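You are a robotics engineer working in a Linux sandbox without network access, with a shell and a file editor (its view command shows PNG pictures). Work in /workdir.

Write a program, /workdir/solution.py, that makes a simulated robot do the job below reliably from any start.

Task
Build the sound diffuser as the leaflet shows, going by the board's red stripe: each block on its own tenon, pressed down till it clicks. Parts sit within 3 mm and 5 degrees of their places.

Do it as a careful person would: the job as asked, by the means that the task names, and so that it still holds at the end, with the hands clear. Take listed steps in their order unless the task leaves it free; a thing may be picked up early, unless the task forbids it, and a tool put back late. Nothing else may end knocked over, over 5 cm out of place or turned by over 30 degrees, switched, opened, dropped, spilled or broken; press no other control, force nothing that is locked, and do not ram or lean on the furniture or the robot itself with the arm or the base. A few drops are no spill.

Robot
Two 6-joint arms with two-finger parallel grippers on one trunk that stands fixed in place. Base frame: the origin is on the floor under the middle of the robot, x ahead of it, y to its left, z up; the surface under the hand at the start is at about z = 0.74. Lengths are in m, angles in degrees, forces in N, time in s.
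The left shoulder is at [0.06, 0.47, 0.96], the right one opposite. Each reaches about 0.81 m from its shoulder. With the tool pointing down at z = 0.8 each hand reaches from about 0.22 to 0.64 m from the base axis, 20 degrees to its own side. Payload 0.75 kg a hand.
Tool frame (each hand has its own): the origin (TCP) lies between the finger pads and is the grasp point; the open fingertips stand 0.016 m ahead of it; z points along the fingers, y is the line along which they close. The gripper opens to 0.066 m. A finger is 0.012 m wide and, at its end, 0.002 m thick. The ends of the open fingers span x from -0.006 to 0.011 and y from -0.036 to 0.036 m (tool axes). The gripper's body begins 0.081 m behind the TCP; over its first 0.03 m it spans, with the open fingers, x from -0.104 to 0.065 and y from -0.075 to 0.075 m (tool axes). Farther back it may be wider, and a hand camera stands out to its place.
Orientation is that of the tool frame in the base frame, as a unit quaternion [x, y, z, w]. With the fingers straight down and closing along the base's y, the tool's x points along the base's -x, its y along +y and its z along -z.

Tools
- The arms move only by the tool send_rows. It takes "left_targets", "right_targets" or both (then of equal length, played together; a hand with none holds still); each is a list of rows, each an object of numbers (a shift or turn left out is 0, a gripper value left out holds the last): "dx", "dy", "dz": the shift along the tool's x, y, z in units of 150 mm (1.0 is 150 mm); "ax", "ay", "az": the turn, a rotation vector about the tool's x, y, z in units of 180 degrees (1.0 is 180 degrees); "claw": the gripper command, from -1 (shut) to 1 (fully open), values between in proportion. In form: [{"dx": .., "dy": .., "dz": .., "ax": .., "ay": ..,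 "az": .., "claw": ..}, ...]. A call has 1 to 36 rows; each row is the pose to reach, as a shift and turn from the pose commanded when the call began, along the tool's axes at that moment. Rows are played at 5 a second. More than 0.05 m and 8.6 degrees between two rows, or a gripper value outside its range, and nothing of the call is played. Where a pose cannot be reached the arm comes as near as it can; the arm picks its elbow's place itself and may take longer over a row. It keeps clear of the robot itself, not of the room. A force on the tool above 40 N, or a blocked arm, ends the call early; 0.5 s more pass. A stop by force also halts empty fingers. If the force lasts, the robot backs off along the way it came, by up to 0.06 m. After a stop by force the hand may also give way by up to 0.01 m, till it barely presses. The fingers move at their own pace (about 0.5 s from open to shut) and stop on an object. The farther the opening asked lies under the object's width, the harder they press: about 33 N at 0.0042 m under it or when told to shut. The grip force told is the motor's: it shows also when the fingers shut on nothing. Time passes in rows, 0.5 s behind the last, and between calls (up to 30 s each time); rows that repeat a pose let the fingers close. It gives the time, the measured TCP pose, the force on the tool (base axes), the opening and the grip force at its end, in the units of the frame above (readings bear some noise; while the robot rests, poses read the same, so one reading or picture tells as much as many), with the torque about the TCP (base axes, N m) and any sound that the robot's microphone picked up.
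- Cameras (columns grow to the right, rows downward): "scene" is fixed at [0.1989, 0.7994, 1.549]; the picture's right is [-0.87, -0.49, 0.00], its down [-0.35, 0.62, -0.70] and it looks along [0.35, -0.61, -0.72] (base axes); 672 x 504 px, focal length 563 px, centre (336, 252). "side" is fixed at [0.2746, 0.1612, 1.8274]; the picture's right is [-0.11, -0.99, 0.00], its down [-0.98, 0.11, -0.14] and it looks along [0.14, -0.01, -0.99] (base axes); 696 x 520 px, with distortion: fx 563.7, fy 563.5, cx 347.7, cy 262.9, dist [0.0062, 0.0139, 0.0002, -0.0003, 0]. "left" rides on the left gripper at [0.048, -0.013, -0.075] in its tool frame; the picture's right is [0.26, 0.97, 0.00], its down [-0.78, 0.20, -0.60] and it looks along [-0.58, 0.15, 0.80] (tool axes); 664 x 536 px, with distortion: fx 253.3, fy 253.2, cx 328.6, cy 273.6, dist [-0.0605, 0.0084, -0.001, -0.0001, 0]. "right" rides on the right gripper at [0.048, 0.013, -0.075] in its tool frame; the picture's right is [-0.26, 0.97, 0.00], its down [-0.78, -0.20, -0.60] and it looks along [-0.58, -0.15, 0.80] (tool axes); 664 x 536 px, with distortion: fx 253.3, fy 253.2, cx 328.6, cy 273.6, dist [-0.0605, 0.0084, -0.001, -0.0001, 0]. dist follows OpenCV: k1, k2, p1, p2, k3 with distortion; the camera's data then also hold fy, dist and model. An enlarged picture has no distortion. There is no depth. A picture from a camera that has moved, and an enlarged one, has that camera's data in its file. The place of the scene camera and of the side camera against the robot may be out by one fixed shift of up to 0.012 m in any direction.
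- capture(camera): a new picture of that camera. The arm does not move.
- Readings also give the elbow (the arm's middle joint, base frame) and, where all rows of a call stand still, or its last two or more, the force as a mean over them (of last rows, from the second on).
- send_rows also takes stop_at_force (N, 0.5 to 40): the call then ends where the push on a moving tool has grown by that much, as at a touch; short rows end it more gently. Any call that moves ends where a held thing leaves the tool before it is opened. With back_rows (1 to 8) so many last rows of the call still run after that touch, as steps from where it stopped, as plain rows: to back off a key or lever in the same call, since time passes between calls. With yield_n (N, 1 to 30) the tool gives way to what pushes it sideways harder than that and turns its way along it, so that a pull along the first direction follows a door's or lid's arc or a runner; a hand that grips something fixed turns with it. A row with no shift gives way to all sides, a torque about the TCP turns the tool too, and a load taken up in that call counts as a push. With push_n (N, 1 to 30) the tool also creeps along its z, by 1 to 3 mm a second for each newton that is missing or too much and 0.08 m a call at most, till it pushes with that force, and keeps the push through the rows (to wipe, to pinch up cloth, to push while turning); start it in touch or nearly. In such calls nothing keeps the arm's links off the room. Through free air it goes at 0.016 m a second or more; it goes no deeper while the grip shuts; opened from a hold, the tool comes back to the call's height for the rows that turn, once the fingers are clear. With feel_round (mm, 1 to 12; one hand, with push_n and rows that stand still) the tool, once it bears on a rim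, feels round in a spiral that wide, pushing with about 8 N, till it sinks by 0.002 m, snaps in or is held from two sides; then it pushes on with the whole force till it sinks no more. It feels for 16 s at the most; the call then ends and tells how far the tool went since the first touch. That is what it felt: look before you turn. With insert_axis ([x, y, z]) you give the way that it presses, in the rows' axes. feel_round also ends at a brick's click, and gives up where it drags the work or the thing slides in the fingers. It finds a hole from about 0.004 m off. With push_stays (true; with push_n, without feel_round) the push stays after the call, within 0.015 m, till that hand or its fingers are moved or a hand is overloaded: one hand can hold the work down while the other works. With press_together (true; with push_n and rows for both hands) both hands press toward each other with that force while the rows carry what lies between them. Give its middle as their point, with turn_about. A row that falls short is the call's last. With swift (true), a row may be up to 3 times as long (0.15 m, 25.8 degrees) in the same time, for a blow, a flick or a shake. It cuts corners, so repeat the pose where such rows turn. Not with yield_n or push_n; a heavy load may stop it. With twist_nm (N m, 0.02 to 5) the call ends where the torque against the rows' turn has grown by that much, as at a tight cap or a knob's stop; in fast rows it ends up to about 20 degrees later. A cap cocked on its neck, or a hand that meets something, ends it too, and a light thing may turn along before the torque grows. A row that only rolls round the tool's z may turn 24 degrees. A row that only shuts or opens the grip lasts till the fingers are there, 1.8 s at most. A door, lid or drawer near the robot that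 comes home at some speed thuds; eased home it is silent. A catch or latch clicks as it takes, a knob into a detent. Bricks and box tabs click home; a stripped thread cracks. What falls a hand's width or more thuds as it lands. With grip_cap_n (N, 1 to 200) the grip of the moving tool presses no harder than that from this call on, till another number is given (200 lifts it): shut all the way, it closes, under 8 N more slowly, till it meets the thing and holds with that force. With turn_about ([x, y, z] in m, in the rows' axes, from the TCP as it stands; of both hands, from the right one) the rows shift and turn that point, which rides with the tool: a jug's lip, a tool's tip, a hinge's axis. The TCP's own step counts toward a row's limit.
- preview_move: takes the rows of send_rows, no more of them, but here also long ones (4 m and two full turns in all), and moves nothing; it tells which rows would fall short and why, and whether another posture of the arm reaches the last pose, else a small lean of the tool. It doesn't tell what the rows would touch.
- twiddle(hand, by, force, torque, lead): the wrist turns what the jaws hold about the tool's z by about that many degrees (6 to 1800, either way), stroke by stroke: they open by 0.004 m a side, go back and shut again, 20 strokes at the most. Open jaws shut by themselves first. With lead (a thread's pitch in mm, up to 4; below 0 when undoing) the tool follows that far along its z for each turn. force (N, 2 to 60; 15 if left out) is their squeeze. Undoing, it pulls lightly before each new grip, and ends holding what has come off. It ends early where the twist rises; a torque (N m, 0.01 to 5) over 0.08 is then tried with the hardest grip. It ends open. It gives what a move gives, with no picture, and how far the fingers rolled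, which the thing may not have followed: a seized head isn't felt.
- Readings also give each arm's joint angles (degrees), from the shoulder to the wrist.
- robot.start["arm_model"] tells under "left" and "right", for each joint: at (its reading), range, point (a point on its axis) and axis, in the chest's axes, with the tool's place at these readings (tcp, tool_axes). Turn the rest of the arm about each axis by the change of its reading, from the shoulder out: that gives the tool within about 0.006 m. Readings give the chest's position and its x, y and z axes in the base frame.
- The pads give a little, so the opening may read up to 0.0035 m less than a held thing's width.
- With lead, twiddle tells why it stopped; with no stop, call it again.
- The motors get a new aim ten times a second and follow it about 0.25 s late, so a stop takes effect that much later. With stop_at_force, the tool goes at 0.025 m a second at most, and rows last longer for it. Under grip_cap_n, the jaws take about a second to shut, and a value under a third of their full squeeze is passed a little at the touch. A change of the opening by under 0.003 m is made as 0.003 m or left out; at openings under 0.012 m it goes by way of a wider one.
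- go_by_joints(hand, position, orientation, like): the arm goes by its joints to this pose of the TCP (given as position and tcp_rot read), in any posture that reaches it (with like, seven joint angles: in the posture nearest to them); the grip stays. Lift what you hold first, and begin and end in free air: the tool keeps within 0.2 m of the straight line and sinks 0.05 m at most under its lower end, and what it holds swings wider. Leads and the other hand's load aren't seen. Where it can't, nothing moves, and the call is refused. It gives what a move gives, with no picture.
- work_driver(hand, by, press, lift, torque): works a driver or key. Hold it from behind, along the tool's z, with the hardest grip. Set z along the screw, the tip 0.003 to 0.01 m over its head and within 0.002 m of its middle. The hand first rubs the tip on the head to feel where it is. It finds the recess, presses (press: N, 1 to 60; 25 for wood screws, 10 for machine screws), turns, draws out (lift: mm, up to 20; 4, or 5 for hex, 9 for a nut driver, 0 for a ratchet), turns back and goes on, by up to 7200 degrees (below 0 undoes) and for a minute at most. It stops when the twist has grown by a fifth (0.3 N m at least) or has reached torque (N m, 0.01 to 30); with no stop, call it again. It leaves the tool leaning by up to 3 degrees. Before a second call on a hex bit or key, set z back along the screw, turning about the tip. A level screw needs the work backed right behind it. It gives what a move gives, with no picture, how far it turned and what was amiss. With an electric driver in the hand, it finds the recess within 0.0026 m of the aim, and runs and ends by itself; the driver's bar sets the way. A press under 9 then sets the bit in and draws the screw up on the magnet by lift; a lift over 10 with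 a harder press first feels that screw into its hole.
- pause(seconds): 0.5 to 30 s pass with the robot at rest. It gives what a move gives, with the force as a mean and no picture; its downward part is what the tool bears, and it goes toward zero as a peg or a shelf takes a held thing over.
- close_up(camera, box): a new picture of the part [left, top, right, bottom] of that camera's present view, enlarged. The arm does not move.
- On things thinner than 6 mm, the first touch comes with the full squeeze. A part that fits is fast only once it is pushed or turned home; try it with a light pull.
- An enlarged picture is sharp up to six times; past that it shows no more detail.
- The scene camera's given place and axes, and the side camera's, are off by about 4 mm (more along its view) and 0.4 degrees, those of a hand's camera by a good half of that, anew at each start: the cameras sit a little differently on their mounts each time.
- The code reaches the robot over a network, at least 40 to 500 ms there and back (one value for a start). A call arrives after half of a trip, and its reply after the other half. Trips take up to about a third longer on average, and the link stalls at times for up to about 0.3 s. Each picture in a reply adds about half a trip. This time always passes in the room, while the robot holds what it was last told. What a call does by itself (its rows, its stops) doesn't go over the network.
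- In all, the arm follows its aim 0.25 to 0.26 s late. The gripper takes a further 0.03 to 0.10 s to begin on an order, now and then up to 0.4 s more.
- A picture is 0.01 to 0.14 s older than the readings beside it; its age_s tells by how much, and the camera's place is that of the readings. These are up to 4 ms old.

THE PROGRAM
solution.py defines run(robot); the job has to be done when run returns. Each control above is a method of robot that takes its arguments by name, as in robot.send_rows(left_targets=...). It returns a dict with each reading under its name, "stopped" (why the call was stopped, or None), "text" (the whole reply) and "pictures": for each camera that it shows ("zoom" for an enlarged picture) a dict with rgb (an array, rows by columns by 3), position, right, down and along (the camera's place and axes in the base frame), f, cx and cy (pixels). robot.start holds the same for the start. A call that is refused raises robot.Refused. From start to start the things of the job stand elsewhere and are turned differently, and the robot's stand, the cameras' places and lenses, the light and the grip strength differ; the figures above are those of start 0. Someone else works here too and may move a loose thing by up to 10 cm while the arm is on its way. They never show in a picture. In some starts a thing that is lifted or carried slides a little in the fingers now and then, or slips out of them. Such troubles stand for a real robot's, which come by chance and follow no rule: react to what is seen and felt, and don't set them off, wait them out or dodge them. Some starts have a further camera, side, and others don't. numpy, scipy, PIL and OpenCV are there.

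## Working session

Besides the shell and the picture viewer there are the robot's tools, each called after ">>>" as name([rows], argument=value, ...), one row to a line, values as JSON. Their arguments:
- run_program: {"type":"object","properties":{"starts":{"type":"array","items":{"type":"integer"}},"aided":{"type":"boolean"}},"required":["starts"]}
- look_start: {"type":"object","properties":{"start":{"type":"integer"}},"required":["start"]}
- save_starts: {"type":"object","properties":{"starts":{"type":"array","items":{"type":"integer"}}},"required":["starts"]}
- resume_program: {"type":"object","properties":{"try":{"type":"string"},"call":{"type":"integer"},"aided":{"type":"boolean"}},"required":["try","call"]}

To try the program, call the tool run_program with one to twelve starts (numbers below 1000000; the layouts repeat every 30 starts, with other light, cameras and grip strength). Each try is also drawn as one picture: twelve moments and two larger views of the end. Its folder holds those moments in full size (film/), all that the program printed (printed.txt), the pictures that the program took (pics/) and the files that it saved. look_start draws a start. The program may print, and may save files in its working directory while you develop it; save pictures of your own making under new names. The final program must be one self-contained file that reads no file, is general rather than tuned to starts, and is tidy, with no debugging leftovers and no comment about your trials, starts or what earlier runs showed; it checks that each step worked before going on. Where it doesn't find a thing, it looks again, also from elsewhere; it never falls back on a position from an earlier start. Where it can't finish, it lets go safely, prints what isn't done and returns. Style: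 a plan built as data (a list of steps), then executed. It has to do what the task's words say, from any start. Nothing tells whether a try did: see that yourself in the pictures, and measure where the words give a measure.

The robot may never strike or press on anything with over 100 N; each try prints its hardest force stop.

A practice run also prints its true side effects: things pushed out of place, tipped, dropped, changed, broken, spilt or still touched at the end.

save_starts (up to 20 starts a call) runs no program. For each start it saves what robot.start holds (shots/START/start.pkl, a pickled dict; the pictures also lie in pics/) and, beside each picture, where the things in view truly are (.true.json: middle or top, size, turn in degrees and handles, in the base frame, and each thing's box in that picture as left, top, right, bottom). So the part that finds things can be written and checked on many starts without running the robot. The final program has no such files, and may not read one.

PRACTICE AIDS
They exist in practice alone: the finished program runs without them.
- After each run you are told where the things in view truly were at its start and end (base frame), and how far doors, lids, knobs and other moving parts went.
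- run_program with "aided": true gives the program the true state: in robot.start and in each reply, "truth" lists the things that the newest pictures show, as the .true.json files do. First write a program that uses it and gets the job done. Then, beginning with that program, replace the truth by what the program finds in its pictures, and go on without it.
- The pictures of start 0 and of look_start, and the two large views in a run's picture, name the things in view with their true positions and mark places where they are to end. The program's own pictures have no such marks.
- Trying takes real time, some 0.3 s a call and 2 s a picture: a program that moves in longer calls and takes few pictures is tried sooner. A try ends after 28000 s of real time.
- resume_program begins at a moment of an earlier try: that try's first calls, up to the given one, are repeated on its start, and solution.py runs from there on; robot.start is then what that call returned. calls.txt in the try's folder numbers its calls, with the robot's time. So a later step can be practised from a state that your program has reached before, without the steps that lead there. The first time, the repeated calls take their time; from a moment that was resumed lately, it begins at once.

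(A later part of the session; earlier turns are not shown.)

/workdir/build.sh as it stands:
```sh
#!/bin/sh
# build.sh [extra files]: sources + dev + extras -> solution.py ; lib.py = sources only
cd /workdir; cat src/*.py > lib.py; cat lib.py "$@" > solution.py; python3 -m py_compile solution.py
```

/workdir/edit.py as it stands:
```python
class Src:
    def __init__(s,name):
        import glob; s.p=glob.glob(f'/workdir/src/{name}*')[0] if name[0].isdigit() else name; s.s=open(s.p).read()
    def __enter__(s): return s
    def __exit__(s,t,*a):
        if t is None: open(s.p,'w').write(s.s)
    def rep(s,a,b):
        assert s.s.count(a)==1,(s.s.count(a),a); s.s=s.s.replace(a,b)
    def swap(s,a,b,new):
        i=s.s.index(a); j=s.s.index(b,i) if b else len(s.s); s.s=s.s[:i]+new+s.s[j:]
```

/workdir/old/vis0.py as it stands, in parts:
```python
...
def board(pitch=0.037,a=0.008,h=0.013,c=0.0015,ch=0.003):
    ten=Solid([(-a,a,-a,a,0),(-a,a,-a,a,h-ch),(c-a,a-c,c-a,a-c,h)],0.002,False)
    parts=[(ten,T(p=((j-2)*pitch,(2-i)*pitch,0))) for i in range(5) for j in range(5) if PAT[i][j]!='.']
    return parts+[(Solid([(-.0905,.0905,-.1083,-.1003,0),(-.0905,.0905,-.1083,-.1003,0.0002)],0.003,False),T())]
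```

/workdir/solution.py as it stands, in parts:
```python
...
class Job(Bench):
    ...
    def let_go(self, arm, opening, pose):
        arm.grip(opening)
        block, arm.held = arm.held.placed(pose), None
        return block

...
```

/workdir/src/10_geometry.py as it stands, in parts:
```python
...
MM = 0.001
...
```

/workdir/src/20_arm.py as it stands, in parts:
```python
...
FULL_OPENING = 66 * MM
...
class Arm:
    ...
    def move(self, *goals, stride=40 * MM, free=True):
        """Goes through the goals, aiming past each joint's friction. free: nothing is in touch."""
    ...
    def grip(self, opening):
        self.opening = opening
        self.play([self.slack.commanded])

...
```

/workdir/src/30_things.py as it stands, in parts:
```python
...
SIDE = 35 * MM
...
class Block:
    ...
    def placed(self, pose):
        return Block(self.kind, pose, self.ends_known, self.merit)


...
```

View /workdir/view/m.png

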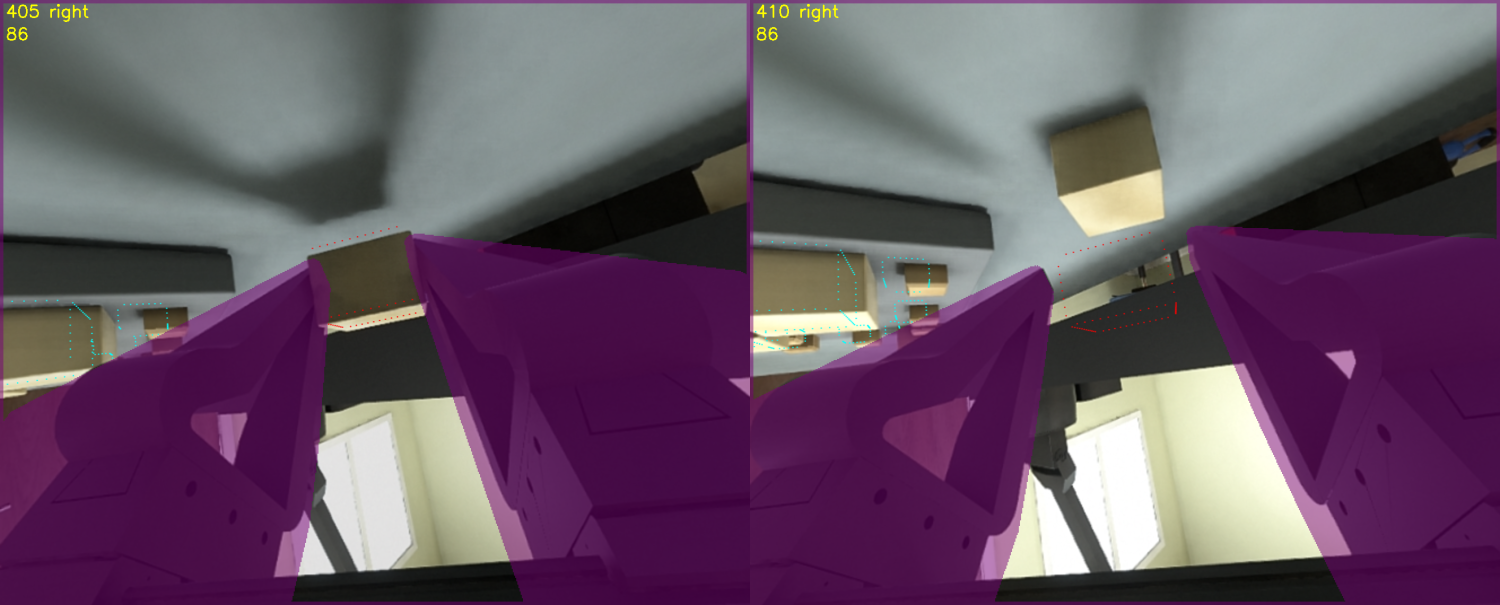

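```bash
cd /workdir; sed -n '/^class Slack/,$p' src/20_arm.py
```

```text
class Slack:
    """How far each joint stays from its aim: a sag, and friction against the way it last went.

    Rows count from the commanded pose, which is never told, so a Kalman filter follows all three.
    """

    SCATTER = np.array([0.12, 0.2, 0.26, 0.16, 0.23, 0.22]) * DEG

    def __init__(self, links, q):
        self.links = links
        self.sag = np.array([0, 1.1, 0.3, 0, 0.05, 0]) * DEG
        self.friction = np.array([0.14, 1.0, 0.4, 0.12, 0.2, 0.19]) * DEG
        self.doubt = np.diag(np.r_[self.SCATTER / 2, self.friction / 4, np.zeros(6)] ** 2)
        self.restart(self.aim(q, 0))

    def restart(self, q):
        """Takes the commanded pose to be roughly that of these joint angles."""
        self.commanded = self.links.pose(q)
        self.doubt[12:], self.doubt[:, 12:] = 0, 0
        self.doubt[12:, 12:] = np.diag(spread(4, 7, 0.8, 0.5) ** 2)

    def loaded(self, q):
        """Sag and friction in this posture: the shoulder's grow as the arm reaches out."""
        extra = (self.links.overhang(q) - 0.4)[..., None] * np.eye(6)[1]
        return self.sag + 3.4 * DEG * extra, self.friction + 1.8 * DEG * extra

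    def aim(self, q, way):
        sag, friction = self.loaded(q)
        return q - sag + friction * way

    def command(self, M):
        carry = np.eye(18)
        carry[12:, 12:] = lever(M[:3, 3] - self.commanded[:3, 3])
        self.commanded, self.doubt = M, carry @ self.doubt @ carry.T

    def learn(self, q, way, travel):
        """Takes in where a free move ended; way is 0 for a joint that tells nothing."""
        self.doubt += np.diag(np.r_[self.SCATTER / 2, self.friction / 10, spread(0.2, 0.2, 0.02, 0.02)] ** 2) * (0.002 + travel**2)
        H = np.c_[np.eye(6), -np.diag(way), np.linalg.inv(self.links.jacobian(q))] * abs(way)[:, None]
        miss = np.clip((self.aim(q, way) - self.links.joints(self.commanded)) * abs(way), -1.5 * DEG, 1.5 * DEG)
        gain = self.doubt @ H.T @ np.linalg.inv(H @ self.doubt @ H.T + np.diag(self.SCATTER**2))
        step = gain @ miss
        self.doubt -= gain @ H @ self.doubt
        self.sag, self.friction = self.sag + step[:6], np.maximum(self.friction + step[6:12], 0.05 * DEG)
        self.commanded = nudged(self.commanded, step[12:])


def camera_pose(picture):
    axes = np.stack([picture["right"], picture["down"], picture["along"]], 1)
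    return frame(Rotation.from_matrix(axes).as_matrix(), picture["position"])


class Arm:
    """One arm. Poses given to it and by it are true poses: readings corrected by the joint offsets."""

    STIFFNESS = np.array([100, 265, 227, 100, 100, 30])  # N m a radian

    def __init__(self, robot, side):
        self.robot, self.side = robot, side
        self.links = Linkage(robot.start, side)
        self.offsets = np.zeros(6)
        self.take(robot.start)
        self.slack = Slack(self.links, self.q)
        self.mount = self.mount_as_told = inv(self.pose) @ camera_pose(robot.start["pictures"][side])
        self.opening = FULL_OPENING
        self.held = None  # the block in the fingers, its pose in tool axes
        self.clicked = False
        self.tried = []  # poses worked at since the last block clicked
        self.table_tones = []  # as its camera has seen them

    def take(self, reply):
        self.q = np.array(reply[self.side + "_joint angles"])[JOINTS] * self.links.signs * DEG
        self.sharpen(frame(Rotation.from_quat(reply[self.side + "_tcp_rot"]).as_matrix(), reply[self.side + "_position"]))
        self.width = reply[self.side + "_grip_width"]
        self.force = np.array(reply[self.side + "_ft_force"])

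    def listen(self, reply):
        self.clicked |= any(word in str(reply.get("heard")) for word in ("snap", "click"))

    def sharpen(self, told, doubt=0.035 * DEG):
        """Improves the joint readings, which are off by about doubt, from a told pose of the tool."""
        weight = doubt / np.repeat([0.12 * MM, 0.055 * DEG], 3)
        J = self.links.jacobian(self.q) * weight[:, None]
        self.q = self.q + np.linalg.solve(J.T @ J + np.eye(6), J.T @ (gap(told, self.links.pose(self.q)) * weight))

    @property
    def pose(self):
        return self.links.pose(self.q + self.offsets)

    def route(self, goals, stride):
        """Joint readings, one set a row, along straight lines through the goals."""
        rows, start = [], self.pose
        for goal in goals:
            a, b = self.links.joints(start), self.links.joints(goal)
            turn = abs(b - a) @ [1, 0, 0, 1, 0, 1] + abs((b - a) @ [0, 1, 1, 0, 1, 0])
            fine = int(turn / (2 * DEG)) + 2
            Rs = [self.links.pose(a + (b - a) * t)[:3, :3] for t in np.linspace(0, 1, fine)]
            swing = sum(norm(rotvec(R.T @ S)) for R, S in zip(Rs, Rs[1:]))
            count = int(max(norm(goal[:3, 3] - start[:3, 3]) / stride, swing / (7 * DEG))) + 1
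            for t in np.arange(1, count + 1) / count:
                R = self.links.pose(a + (b - a) * t)[:3, :3]
                rows.append(self.links.joints(frame(R, start[:3, 3] * (1 - t) + goal[:3, 3] * t)) - self.offsets)
            start = goal
        return np.array(rows)

    def play(self, poses):
        """Sends commanded poses, adding rows where two lie too far apart."""
        rows, last = [], self.slack.commanded
        for M in poses:
            step = gap(M, last)
            count = int(max(norm(step[:3]) / (49 * MM), norm(step[3:]) / (8.4 * DEG))) + 1
            rows += [nudged(last, step * (i + 1) / count) for i in range(count)]
            last = M
        claw = 2 * self.opening / FULL_OPENING - 1
        for first in range(0, len(rows), 36):
            targets = []
            for M in rows[first : first + 36]:
                D = inv(self.slack.commanded) @ M
                values = np.r_[D[:3, 3] / 0.15, rotvec(D[:3, :3]) / np.pi, claw]
                targets.append(dict(zip(("dx", "dy", "dz", "ax", "ay", "az", "claw"), values.tolist())))
            reply = self.robot.send_rows(**{self.side + "_targets": targets})
            self.take(reply)
            self.slack.command(M)
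            self.listen(reply)
            if reply["stopped"]:
                self.slack.restart(self.q)
                raise Trouble(reply["stopped"])
            if "out of reach" in reply["text"]:
                self.slack.restart(self.slack.aim(self.q, 0))

    def move(self, *goals, stride=40 * MM, free=True):
        """Goes through the goals, aiming past each joint's friction. free: nothing is in touch."""
        before = self.q
        rows = self.route(goals, stride)
        steps = np.diff(np.vstack([before, rows]), axis=0)
        aims = self.slack.aim(rows, np.clip(steps / (0.06 * DEG), -1, 1))
        self.play([self.links.pose(q) for q in (*aims, aims[-1])])
        if free:
            gentle = (abs(steps[-1]) > 0.06 * DEG) & (abs(steps[-1]) < 4 * DEG)
            went = (self.q - before) * np.sign(steps[-1])
            sliding = gentle & ((went > 0.1 * DEG) | (abs(steps[-3:].sum(0)) > DEG))
            self.slack.learn(self.q, np.sign(steps[-1]) * sliding, norm(self.q[:3] - before[:3]))

    def bear_down(self, force):
        """Aims each joint just so far past where it stands that the tool pushes straight down with this force."""
        torque = -force * self.links.jacobian(self.q)[2]
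        aim = self.slack.aim(self.q + torque / self.STIFFNESS, np.sign(torque) * (abs(torque) > 0.5))
        self.play([self.links.pose(aim)] * 2)

    def grip(self, opening):
        self.opening = opening
        self.play([self.slack.commanded])

    def heading(self, point):
        return bearing(point - self.links.shoulder)

    def outlook(self, point, distance, turn=0.0, least_lean=0.0):
        """A pose from which the hand camera sees the point clear of the fingers, or None.

        The tool leans away from the shoulder as far as it must, and is rolled by turn.
        """
        ray = np.array([-np.sin(12 * DEG), 0, np.cos(12 * DEG)])
        for lean in np.arange(least_lean, 61 * DEG, 5 * DEG):
            R = rot_z(self.heading(point)) @ rot_y(np.pi - lean) @ rot_z(-turn)
            M = frame(R, point - R @ (distance * ray + self.mount[:3, 3]))
            if self.links.effort(M) < 2.5:
                return M
        return None
```

```bash
cd /workdir; python3 - <<'E'
from edit import Src
with Src('20') as f:
    f.rep('''    def heading(self, point):''','''    def release(self, opening):
        self.held = None
        self.grip(opening)

    def heading(self, point):''')
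with Src('80') as f:
    f.rep('''    def let_go(self, arm, opening, pose):
        arm.grip(opening)
        block, arm.held = arm.held.placed(pose), None
        return block

''','')
    f.rep('''        self.blocks.append(self.let_go(arm, opening, pose))
''','''        self.blocks.append(arm.held.placed(pose))
        arm.release(opening)
''')
    f.rep('''        self.let_go(arm, min(opening, SIDE + 16 * MM), goal @ arm.held.pose)
        self.board.filled.add(cell)
''','''        self.board.filled.add(cell)
        arm.release(min(opening, SIDE + 16 * MM))
''')
    f.rep('''        arm.grip(FULL_OPENING)
        arm.held = None
        arm.move(clear''','''        arm.release(FULL_OPENING)
        arm.move(clear''')
E
grep -n "let_go\|release" src/*.py dev.py; ./build.sh; python3 -m pyflakes solution.py 2>&1 | head; cat src/10_geometry.py; sed -n '1,/^class Slack/p' src/20_arm.py; cat src/30_things.py
```

```text
src/20_arm.py:214:    def release(self, opening):
src/80_job.py:205:        arm.release(opening)
src/80_job.py:357:        arm.release(min(opening, SIDE + 16 * MM))
src/80_job.py:433:        arm.release(FULL_OPENING)
python3.13: No module named pyflakes
import copy
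import itertools
from dataclasses import dataclass, field

import cv2
import numpy as np
from scipy.spatial.transform import Rotation

MM = 0.001
DEG = np.pi / 180


class Trouble(Exception):
    """A step did not come off; the message says what was seen or felt."""


# ---------------------------------------------------------------- geometry


def rot(vector):
    return cv2.Rodrigues(np.array(vector, float))[0]


def rot_y(angle):
    c, s = np.cos(angle), np.sin(angle)
    return np.array([[c, 0, s], [0, 1, 0], [-s, 0, c]])


def rot_z(angle):
    c, s = np.cos(angle), np.sin(angle)
    return np.array([[c, -s, 0], [s, c, 0], [0, 0, 1]])


def rotvec(R):
    return Rotation.from_matrix(R).as_rotvec()


def frame(R=np.eye(3), p=(0, 0, 0)):
    M = np.eye(4)
    M[:3, :3], M[:3, 3] = R, p
    return M


def inv(M):
    return frame(M[:3, :3].T, -M[:3, :3].T @ M[:3, 3])


def apply(M, points):
    return np.asarray(points) @ M[:3, :3].T + M[:3, 3]


def apply_each(poses, points):
    return points @ poses[:, :3, :3].transpose(0, 2, 1) + poses[:, None, :3, 3]


def raised(M, dz):
    return frame(p=(0, 0, dz)) @ M


def nudged(M, twist):
    """M shifted by twist[:3] and turned about its own origin by twist[3:], in its parent's axes."""
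    return frame(rot(twist[3:]) @ M[:3, :3], M[:3, 3] + twist[:3])


def gap(A, B):
    """The twist that nudges B onto A."""
    return np.r_[A[:3, 3] - B[:3, 3], rotvec(A[:3, :3] @ B[:3, :3].T)]


def lever(offset):
    """Turns a twist about one point into the same motion about the point at this offset."""
    L = np.eye(6)
    L[:3, 3:] = np.cross(np.eye(3), offset).T
    return L


def spread(xy, z, tilt, yaw):
    """A twist's worth of doubt, from millimetres and degrees."""
    return np.array([xy * MM, xy * MM, z * MM, tilt * DEG, tilt * DEG, yaw * DEG])


def yaw_of(M):
    return np.arctan2(M[1, 0], M[0, 0])


def tilt_of(M):
    return np.arccos(np.clip(M[2, 2], -1, 1))


def wrap(angle, period=2 * np.pi):
    return (angle + period / 2) % period - period / 2


def norm(v):
    return np.linalg.norm(v, axis=-1)


def bearing(v):
    return np.arctan2(v[..., 1], v[..., 0])


def tool_down(p, yaw):
    """Tool pose at p with the fingers straight down and the camera looking along the heading yaw."""
    return frame(rot_z(yaw) @ rot_y(np.pi), p)


# ---------------------------------------------------------------- the arms

JOINTS = [0, 1, 3, 4, 5, 6]
FULL_OPENING = 66 * MM


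class Linkage:
    """Closed-form kinematics of a six-joint arm with a spherical wrist."""

    def __init__(self, start, side):
        model = start["arm_model"][side]
        points = np.array(model["point"]) + start["chest position"]
        tcp = np.add(model["tcp"], start["chest position"])
        self.shoulder, elbow, wrist = points[1], points[3], points[5]
        self.upper, self.fore, self.hand = norm(elbow - self.shoulder), norm(wrist - elbow), norm(tcp - wrist)
        self.bend = np.arccos((elbow - self.shoulder)[2] / self.upper) - model["at"][1] * DEG
        mirror = np.sign(model["axis"][0][2])
        self.signs = np.array([mirror, 1, 1, mirror, 1, mirror])
        self.low, self.high = np.array(model["range"])[JOINTS].T * DEG + [[3 * DEG], [-3 * DEG]]
        self.low[2:5], self.high[3] = (self.bend + 22 * DEG, -100 * DEG, 12 * DEG), 100 * DEG

    def pose(self, q):
        base = rot_z(q[0])
        forearm = base @ rot_y(q[1] + q[2])
        R = forearm @ rot_z(q[3]) @ rot_y(q[4]) @ rot_z(q[5])
        upper = base @ rot_y(q[1] + self.bend)
        return frame(R, self.shoulder + self.upper * upper[:, 2] + self.fore * forearm[:, 2] + self.hand * R[:, 2])

    def overhang(self, q):
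        """How far out from the shoulder the hand's weight hangs."""
        upper, fore, hand = (q[..., 1] + angle for angle in (self.bend, q[..., 2], q[..., 2] + q[..., 4] * np.cos(q[..., 3])))
        return self.upper * np.sin(upper) + self.fore * np.sin(fore) + 0.4 * self.hand * np.sin(hand)

    def jacobian(self, q):
        here = self.pose(q)
        return np.array([gap(self.pose(q + 1e-5 * unit), here) for unit in np.eye(6)]).T / 1e-5

    def joints(self, M):
        """The joint angles for a pose, or for each in a stack of poses."""
        d = M[..., :3, 3] - self.hand * M[..., :3, 2] - self.shoulder
        cosine = (norm(d) ** 2 - self.upper**2 - self.fore**2) / (2 * self.upper * self.fore)
        elbow = np.arccos(np.clip(cosine, -1, 1))
        inner = np.arctan2(self.fore * np.sin(elbow), self.upper + self.fore * np.cos(elbow))
        base, upper = bearing(d), np.arctan2(norm(d[..., :2]), d[..., 2]) - inner
        x, y, z = np.moveaxis(M[..., :3, :3], (-2, -1), (0, 1))
        x, y = np.cos(base) * x + np.sin(base) * y, np.cos(base) * y - np.sin(base) * x
        x, z = np.cos(upper + elbow) * x - np.sin(upper + elbow) * z, np.cos(upper + elbow) * z + np.sin(upper + elbow) * x
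        wrist = np.arctan2(y[2], x[2]), np.arccos(np.clip(z[2], -1, 1)), np.arctan2(z[1], -z[0])
        return np.stack([base, upper - self.bend, elbow + self.bend, *wrist], -1)

    def effort(self, M):
        """How awkward a pose is: infinite out of reach, and higher near the joints' limits."""
        q = self.joints(M)
        spare = np.minimum(q - self.low, self.high - q) / (np.array([10, 10, 40, 40, 20, 30]) * DEG)
        strain = 5 * np.maximum(1 - spare, 0) ** 2 + (q / (np.array([720, 720, 720, 120, 720, 240]) * DEG)) ** 2
        return np.where(spare.min(-1) > 0.1, strain.sum(-1), np.inf)


class Slack:


# ---------------------------------------------------------------- the things

TABLE = 740 * MM
TRAY_FLOOR = TABLE + 4 * MM
TRAY_RIM = TABLE + 16 * MM
BOARD_TOP = TABLE + 22 * MM
WORKSPACE = np.array([[0.18, -0.45], [0.74, 0.74]])  # it begins at the robot's stand

SIDE = 35 * MM
PITCH = 37 * MM
TENON_SIDE, TENON_HEIGHT = 16 * MM, 11 * MM
HEIGHTS = {"cream": 24 * MM, "teal": 48 * MM, "orange": 72 * MM, "black": 96 * MM}  # in the leaflet's order
CELLS = list(itertools.product(range(5), range(5)))  # (row, column); the stripe runs along row 4
CORNERS = np.array(list(itertools.product((-1, 1), repeat=3)))


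@dataclass(eq=False)
class Box:
    pose: np.ndarray  # of its middle
    half: np.ndarray
    colour: str = "grey"

    def corners(self):
        return apply(self.pose, CORNERS * self.half)


def standing_box(pose, x, y, z, colour):
    """The box that spans these (low, high) ranges in the given frame."""
    spans = np.array([x, y, z])
    return Box(pose @ frame(p=spans.mean(1)), np.diff(spans)[:, 0] / 2, colour)


STAND = standing_box(np.eye(4), (-0.2, 0.183), (-0.6, 0.6), (0.785, 0.837), "black")  # the robot's, which overhangs the table


def edges_of(rings, rounding=0.0, creases=False, spacing=2 * MM):
    """Points on the edges of a solid made of stacked rectangles (half x, half y, z).

    A row holds the point, its edge's direction, the two faces' normals, and (rounding, creases, spacing).
    """
    V = np.array([[(-x, -y, z), (x, -y, z), (x, y, z), (-x, y, z)] for x, y, z in rings])
    sides = np.cross(np.roll(V, -1, 1)[:-1] - V[:-1], V[1:] - V[:-1])
    N = np.vstack([[[(0, 0, -1)] * 4], sides / norm(sides)[..., None], [[(0, 0, 1)] * 4]])
    lines = [(V[i, j], V[i, (j + 1) % 4], N[i, j], N[i + 1, j]) for i in range(len(V)) for j in range(4)]
    lines += [(V[i - 1, j], V[i, j], N[i, j], N[i, j - 1]) for i in range(1, len(V)) for j in range(4)]
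    rows = []
    for a, b, one, other in lines:
        count = int(norm(b - a) / spacing)
        for t in np.arange(1, count) / max(count, 1):
            rows.append((a + (b - a) * t, (b - a) / norm(b - a), one, other, (rounding, creases, spacing)))
    return np.array(rows)


def block_edges(height, rounding=0.8 * MM):
    x, z = SIDE / 2 - rounding, height / 2 - rounding
    return edges_of([(x, x, -z), (x, x, z)], rounding, True, 2.5 * MM)


def shifted(edges, p):
    return edges + np.vstack([p, np.zeros((4, 3))])


BLOCK_EDGES = {kind: block_edges(height) for kind, height in HEIGHTS.items()}
TENON_EDGES = edges_of(np.array([(8, 8, 0), (8, 8, 8.8), (6.5, 6.5, 11)]) * MM)
STRIPE_MIDDLE = np.array([0, -104.3, 0]) * MM
STRIPE_EDGES = shifted(edges_of(np.array([(90.5, 4, 0), (90.5, 4, 0.2)]) * MM, spacing=3 * MM), STRIPE_MIDDLE)


@dataclass(eq=False)
class Block:
    """Its pose is that of its middle, with z pointing from the socket end to the plain end."""

    kind: str
    pose: np.ndarray
    ends_known: float = 0.0  # the weight of the views that tell the socket end from the plain one
    merit: float = 1.0  # how well the picture that last showed it bore it out

    @property
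    def height(self):
        return HEIGHTS[self.kind]

    @property
    def at(self):
        return self.pose[:3, 3]

    @property
    def upright(self):
        return tilt_of(self.pose) < 20 * DEG

    def box(self):
        return Box(self.pose, np.array([SIDE, SIDE, self.height]) / 2, self.kind)

    def placed(self, pose):
        return Block(self.kind, pose, self.ends_known, self.merit)


@dataclass(eq=False)
class Board:
    """Its pose is that of the middle cell on its top face, with y pointing away from the stripe."""

    pose: np.ndarray
    pattern: dict  # cell: kind of block
    filled: set = field(default_factory=set)

    @staticmethod
    def spot(cell, z=0.0):
        return np.array([(cell[1] - 2) * PITCH, (2 - cell[0]) * PITCH, z])

    def seat(self, cell):
        """The block of this cell as it stands when it is home."""
        kind = self.pattern[cell]
        return Block(kind, self.pose @ frame(p=self.spot(cell, HEIGHTS[kind] / 2)), 1.0)

    def slab(self):
        return standing_box(self.pose, (-0.1, 0.1), (-0.112, 0.1), (TABLE - BOARD_TOP, 0), "grey")

    def part(self, cell):
        if cell in self.filled:
            return self.seat(cell).box()
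        span = (-TENON_SIDE / 2, TENON_SIDE / 2)
        return standing_box(self.pose @ frame(p=self.spot(cell)), span, span, (0, TENON_HEIGHT), "wood")

    def parts(self):
        return [self.part(cell) for cell in self.pattern]

    def bears(self, block):
        """Whether a loose block lies on the cells, or leans over them."""
        points = apply(inv(self.pose), np.vstack([block.box().corners(), block.at]))
        return bool(np.any(abs(points[:, :2]).max(1) < 2.5 * PITCH))

    def edges(self):
        rows = [STRIPE_EDGES]
        for cell, kind in self.pattern.items():
            if cell in self.filled:
                rows.append(shifted(BLOCK_EDGES[kind], self.spot(cell, HEIGHTS[kind] / 2)))
            else:
                rows.append(shifted(TENON_EDGES, self.spot(cell)))
        return np.vstack(rows)


# A finger as cross-sections in tool axes: z, x from, x to, and y from, y to beyond half the opening.
FINGER = np.array([(16, -1.5, 9.5, 0, 2.5), (-35, -21, 20, 4, 24), (-52, -27, 28, 6, 29), (-76, -22, 22, 6, 29)]) * MM


def finger_corners(opening, sign):
    return np.array([(x, sign * (opening / 2 + y), z) for z, *s in FINGER for x in s[:2] for y in s[2:]])


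def loft(sections, spacing):
    """Points over the solid whose cross-sections are (z, x from, x to, y from, y to)."""
    points = []
    for one, other in zip(sections, sections[1:]):
        for z, x0, x1, y0, y1 in np.linspace(one, other, int(abs(other[0] - one[0]) / spacing) + 2):
            xs, ys = (np.linspace(a, b, int((b - a) / spacing) + 2) for a, b in ((x0, x1), (y0, y1)))
            points += itertools.product(xs, ys, [z])
    return np.array(points)


FINGER_POINTS = loft(FINGER, 8 * MM)
PALM = [(-76, -35, 30, -75, 75), (-111, -35, 30, -75, 75)]
CAMERA = [(-70, 30, 68, -30, 30), (-111, 30, 68, -30, 30)]
BRACKET = [(-81, -104, -35, -28, 28), (-140, -104, -35, -28, 28)]
WRIST = [(-111, -35, 35, -40, 40), (-230, -35, 35, -35, 35)]
BODY_POINTS, BODY_SKETCH = (np.vstack([loft(np.array(part) * MM, step * MM) for part in (PALM, CAMERA, BRACKET, WRIST)]) for step in (20, 75))


def finger_points(opening):
    finger = FINGER_POINTS + (0, opening / 2, 0)
    return np.vstack([finger, finger * (1, -1, 1)])


def hand_points(opening, held=None):
    """Points over the gripper, and the block that it holds, in tool axes."""
    points = [finger_points(opening), BODY_POINTS]
    if held:
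        x, y, z = held.box().half
        points.append(apply(held.pose, loft(np.array([(-z, -x, x, -y, y), (z, -x, x, -y, y)]), 12 * MM)))
    return np.vstack(points)
```

```bash
cd /workdir; cat src/50_board.py src/52_leaflet.py; grep -n "#" solution.py | grep -v "^[0-9]*:# ---" | cut -c1-200
```

```text
# ---------------------------------------------------------------- finding the board


def level_grid(z, step, area=WORKSPACE):
    x, y = np.meshgrid(*(np.arange(a, b, step) for a, b in area.T), indexing="ij")
    return np.dstack([x, y, np.full_like(x, z)])


def search_board(view, board):
    """The board's rough pose anywhere on the table, and how well the picture's colours bear it out."""
    step, border = 4 * MM, 40
    marks = [("red", STRIPE_MIDDLE + (x, 0, 0), 1.0) for x in np.linspace(-0.08, 0.08, 7)]
    for cell in CELLS:
        if cell in board.filled:
            marks.append((board.pattern[cell], board.spot(cell, HEIGHTS[board.pattern[cell]]), 1.0))
        else:
            marks.append(("wood", board.spot(cell, TENON_HEIGHT), 1.0 if cell in board.pattern else -1.0))
        if max(cell) < 4 and not board.filled:
            marks.append(("wood", board.spot(np.add(cell, 0.5), TENON_HEIGHT), -1.0))
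    maps = {}
    for name, z in {(name, p[2]) for name, p, _ in marks}:
        likeness = sample(view.likeness(name), view.pixels(level_grid(BOARD_TOP + z, step)), 0)
        if name == "red":
            likeness = cv2.dilate(likeness, np.ones((3, 3)))
        maps[name, z] = np.pad(cv2.GaussianBlur(likeness, (0, 0), 0.8), border)
    rows, columns = np.subtract(maps["red", 0].shape, 2 * border)
    best = (-np.inf, None)
    for yaw in np.arange(-180, 180, 4) * DEG:
        score = np.zeros((rows, columns), np.float32)
        for name, p, weight in marks:
            i, j = np.round((rot_z(yaw) @ p)[:2] / step).astype(int) + border
            score += weight * maps[name, p[2]][i : i + rows, j : j + columns]
        if score.max() > best[0]:
            xy = WORKSPACE[0] + step * np.array(np.unravel_index(score.argmax(), score.shape))
            best = (score.max(), frame(rot_z(yaw), (*xy, BOARD_TOP)))
    return best[1], best[0] / sum(weight for _, _, weight in marks if weight > 0)


def fit_board(view, board, guess, doubt, others=(), reach=4.0):
    own = Board(np.eye(4), board.pattern, board.filled).parts()
    return fit(view, board.edges(), guess, doubt, others, own, reach, light=1.0 if board.filled else 0.3)


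# ---------------------------------------------------------------- calibrating an arm


def level(M, z):
    return frame(rot_z(yaw_of(M)), (M[0, 3], M[1, 3], z))


def calibrate(sights, board_pose):
    """Sets the joint offsets and camera mounts of the arms so that their sights of the board agree.

    A sight is (arm, joint readings, the camera pose assumed for it, its Fit). Returns the board's pose and the misfit.
    """
    arms = list(dict.fromkeys(sight[0] for sight in sights))
    doubt = np.r_[np.array([0.6, 0.8, 0.8, 2, 2, 2]) * DEG, [2 * MM] * 3, [0.25 * DEG] * 3]
    doubt = np.r_[0.05, 0.05, 10 * DEG, np.tile(doubt, len(arms))]
    measured = []
    for arm, q, camera, found in sights:
        L = lever(found.pose[:3, 3] - camera[:3, 3])
        noise = np.linalg.inv(found.information + np.eye(6)) + L @ np.diag(spread(0.4, 0.4, 0.1, 0.1) ** 2) @ L.T
        measured.append((arm, q, inv(camera) @ found.pose, np.linalg.inv(np.linalg.cholesky(noise))))

    def adopt(x):
        for arm, values in zip(arms, (x * doubt)[3:].reshape(-1, 12)):
            arm.offsets, arm.mount = values[:6], nudged(arm.mount_as_told, values[6:])
        return nudged(board_pose, np.r_[x[:2] * doubt[:2], 0, 0, 0, x[2] * doubt[2]])

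    def misses(x):
        pose = adopt(x)
        return np.concatenate([x] + [W @ gap(arm.links.pose(q + arm.offsets) @ arm.mount @ Z, pose) for arm, q, Z, W in measured])

    x = np.zeros(len(doubt))
    for _ in range(3):
        here = misses(x)
        J = np.array([misses(x + 1e-4 * unit) - here for unit in np.eye(len(x))]).T / 1e-4
        x -= np.linalg.lstsq(J, here, rcond=None)[0]
    return adopt(x), float(np.sqrt(np.mean(misses(x)[len(x) :] ** 2)))


# ---------------------------------------------------------------- reading the leaflet

PRINT_TONES = {  # light, warmth and greenness against the paper's
    None: (-0.65, 0.0, 0.0),
    "cream": (-0.29, 0.27, 0.06),
    "teal": (-0.72, -0.43, 0.2),
    "orange": (-0.63, 0.79, -0.04),
    "black": (-1.02, 0.0, 0.0),
}


def squares_on_paper(view):
    """The corners of each dark four-sided patch that bright paper surrounds."""
    light, warm, _ = cv2.split(view.tone)
    for paper_level in (-0.1, 0.0, 0.1, 0.2, 0.35, 0.5):
        inked = ((light < paper_level) | (abs(warm - 0.15) > 0.18)).astype(np.uint8)
        inked = cv2.morphologyEx(inked, cv2.MORPH_OPEN, np.ones((5, 5), np.uint8))
        for outline in cv2.findContours(inked, cv2.RETR_LIST, cv2.CHAIN_APPROX_NONE)[0]:
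            if not 1000 < -cv2.contourArea(outline, True) < 40000:
                continue
            hull = cv2.convexHull(outline)
            corners = cv2.approxPolyDP(hull, 0.04 * cv2.arcLength(hull, True), True)[:, 0]
            points, lines = outline[:, 0].astype(np.float32), []
            for a, b in zip(corners, np.roll(corners, -1, 0)):
                along, across = np.array([b - a, (b - a)[::-1] * (1, -1)]) @ (points - a).T / norm(b - a) ** 2
                side = points[(abs(along - 0.5) < 0.38) & (abs(across) < 0.15)]
                if len(side) > 5:
                    dx, dy, x, y = cv2.fitLine(side, cv2.DIST_HUBER, 0, 0.01, 0.01)[:, 0]
                    lines.append(np.cross((x, y, 1), (dx, dy, 0)))
            if len(lines) == len(corners) == 4:
                meets = np.cross(np.roll(lines, 1, 0), lines)
                yield meets[:, :2] / (meets[:, 2:] + 1e-9)


def read_leaflet(view):
    """The pattern in the leaflet's view from above, or None where the picture does not show it plainly."""
    outline = np.float32([(-100, 100), (100, 100), (100, -112), (-100, -112)]) * MM
    patch = np.array(list(itertools.product((-7 * MM, 0, 7 * MM), repeat=2)))
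    cells = np.array([Board.spot(cell)[:2] + patch for cell in CELLS])
    stripe = STRIPE_MIDDLE[:2] + np.linspace((-0.08, 0), (0.08, 0), 9)[:, None] + patch[3:6] / 2
    margin = np.linspace(outline, np.roll(outline, -1, 0), 8) * 1.1
    palette = np.array(list(PRINT_TONES.values()))
    best = (0.12, None)
    for corners, quarter in itertools.product(squares_on_paper(view), range(4)):
        H = cv2.getPerspectiveTransform(outline, np.roll(corners, quarter, 0).astype(np.float32))
        paper, red, inks = (sample(view.tone, cv2.perspectiveTransform(p, H)) for p in (margin, stripe, cells))
        paper = np.median(paper, axis=(0, 1))
        if (red - paper)[..., 2].min(1).max() > -0.05:
            continue
        inks = (inks - paper) / max(np.ptp(np.percentile(inks[..., 1], [8, 92])) / 1.22, 0.5)
        for _ in range(3):  # takes out the shade that the print lies in
            misses = norm(inks[:, :, None] - palette).mean(1)
            inks -= np.median(inks.mean(1) - palette[misses.argmin(1)], axis=0)
        kinds = [list(PRINT_TONES)[i] for i in misses.argmin(1)]
        nearest, second = np.sort(misses).T[:2]
        if np.all(nearest < 0.55 * second) and set(kinds) >= set(HEIGHTS) and nearest.mean() < best[0]:
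            best = (nearest.mean(), {cell: kind for cell, kind in zip(CELLS, kinds) if kind})
    return best[1]
220:    STIFFNESS = np.array([100, 265, 227, 100, 100, 30])  # N m a radian
230:        self.held = None  # the block in the fingers, its pose in tool axes
232:        self.tried = []  # poses worked at since the last block clicked
233:        self.table_tones = []  # as its camera has seen them
345:WORKSPACE = np.array([[0.18, -0.45], [0.74, 0.74]])  # it begins at the robot's stand
350:HEIGHTS = {"cream": 24 * MM, "teal": 48 * MM, "orange": 72 * MM, "black": 96 * MM}  # in the leaflet's order
351:CELLS = list(itertools.product(range(5), range(5)))  # (row, column); the stripe runs along row 4
357:    pose: np.ndarray  # of its middle
371:STAND = standing_box(np.eye(4), (-0.2, 0.183), (-0.6, 0.6), (0.785, 0.837), "black")  # the robot's, which overhangs the table
413:    ends_known: float = 0.0  # the weight of the views that tell the socket end from the plain one
414:    merit: float = 1.0  # how well the picture that last showed it bore it out
440:    pattern: dict  # cell: kind of block
479:# A finger as cross-sections in tool axes: z, x from, x to, and y from, y to beyond half the opening.
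652:    information: np.ndarray  # about a nudge of the pose
653:    support: float  # the share of the edges in view that were found
654:    seen: float  # their length in pixels
801:PRINT_TONES = {  # light, warmth and greenness against the paper's
849:        for _ in range(3):  # takes out the shade that the print lies in
967:    detail = facing * view.f / norm(sight) * MM  # pixels a millimetre
1020:    if persist and found.support < 0.65:  # it may lie a little aside, or have an edge propped on a rim
1041:    for _ in range(2):  # the second time round, the blocks first chosen may hide parts of others
1061:FRINGE_TOP = TABLE + 0.07  # round clutter, whose pale parts may pass for table
1085:        self.votes = np.zeros((3, *self.inside.shape), np.float32)  # all, for bare table, for wood
1232:PAD = np.array([3, 0, 8]) * MM  # the middle of the finger pads, in tool axes
1233:TIP = np.array([4, 0, 16]) * MM  # the middle of the shut fingertips
1235:FITTING_LEAN = 21 * DEG  # the most that the tool leans while it fits a block
1236:EASY_REACH = 0.49  # from the left shoulder, for fitting
1237:SIGHTING_REACH = 0.76  # from the right shoulder, for seeing the board well
1238:CRAMPED = 9  # the cost of room from which a grasp is no longer planned
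1244:    hold: np.ndarray  # the block's pose in tool axes once the fingers are shut
1245:    skew: float = 0.0  # how far the shutting fingers turn the block about the vertical
1676:FEELING_ROUND = np.array([(0, 0), (0, 0), (1.5, 0), (-1.5, 0), (0, 1.5), (0, -1.5), (3, 0), (-3, 0)]) * MM  # along the tool's x and y
```

```bash
cd /workdir; python3 - <<'E'
from edit import Src
with Src('10') as f:
    f.rep('''import copy
''','''"""Builds the sound diffuser.

The pattern is read from the leaflet, and the arms are calibrated on their views of the board. The left hand then
sets each block on its tenon, steered by its camera, and presses it till it clicks. Either hand ferries blocks into
the left one's reach and stands up those that lie. The steps are listed under "the plan", at the end of the file.
"""

import copy
''')
E
./build.sh; python3 - <<'E'
import ast,re,collections
s=open('/workdir/solution.py').read(); t=ast.parse(s)
names=[n.name for n in ast.walk(t) if isinstance(n,(ast.FunctionDef,ast.ClassDef))]+[x.id for n in t.body if isinstance(n,ast.Assign) for g in n.targets for x in ast.walk(g) if isinstance(x,ast.Name)]
print('unused:',[n for n in names if len(re.findall(r'\b'+n+r'\b',s))<2])
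for f in ast.walk(t):
    if isinstance(f,ast.FunctionDef):
        st={x.id for x in ast.walk(f) if isinstance(x,ast.Name) and isinstance(x.ctx,ast.Store)}|{a.arg for a in f.args.args}
        ld={x.id for x in ast.walk(f) if isinstance(x,ast.Name) and isinstance(x.ctx,ast.Load)}
        u=st-ld-{'_','self'}
        if u: print(f.name,u)
print([ (n.lineno) for n in ast.walk(t) if isinstance(n,ast.Call) and getattr(n.func,'id','') in('print','open')], 'truth' in s)
E
cp -r src old/src_v043; md5sum solution.py
```

```text
unused: ['run']
[2171, 2104, 2161] False
041fb26001a4758b56fe06d43d227664  solution.py
```

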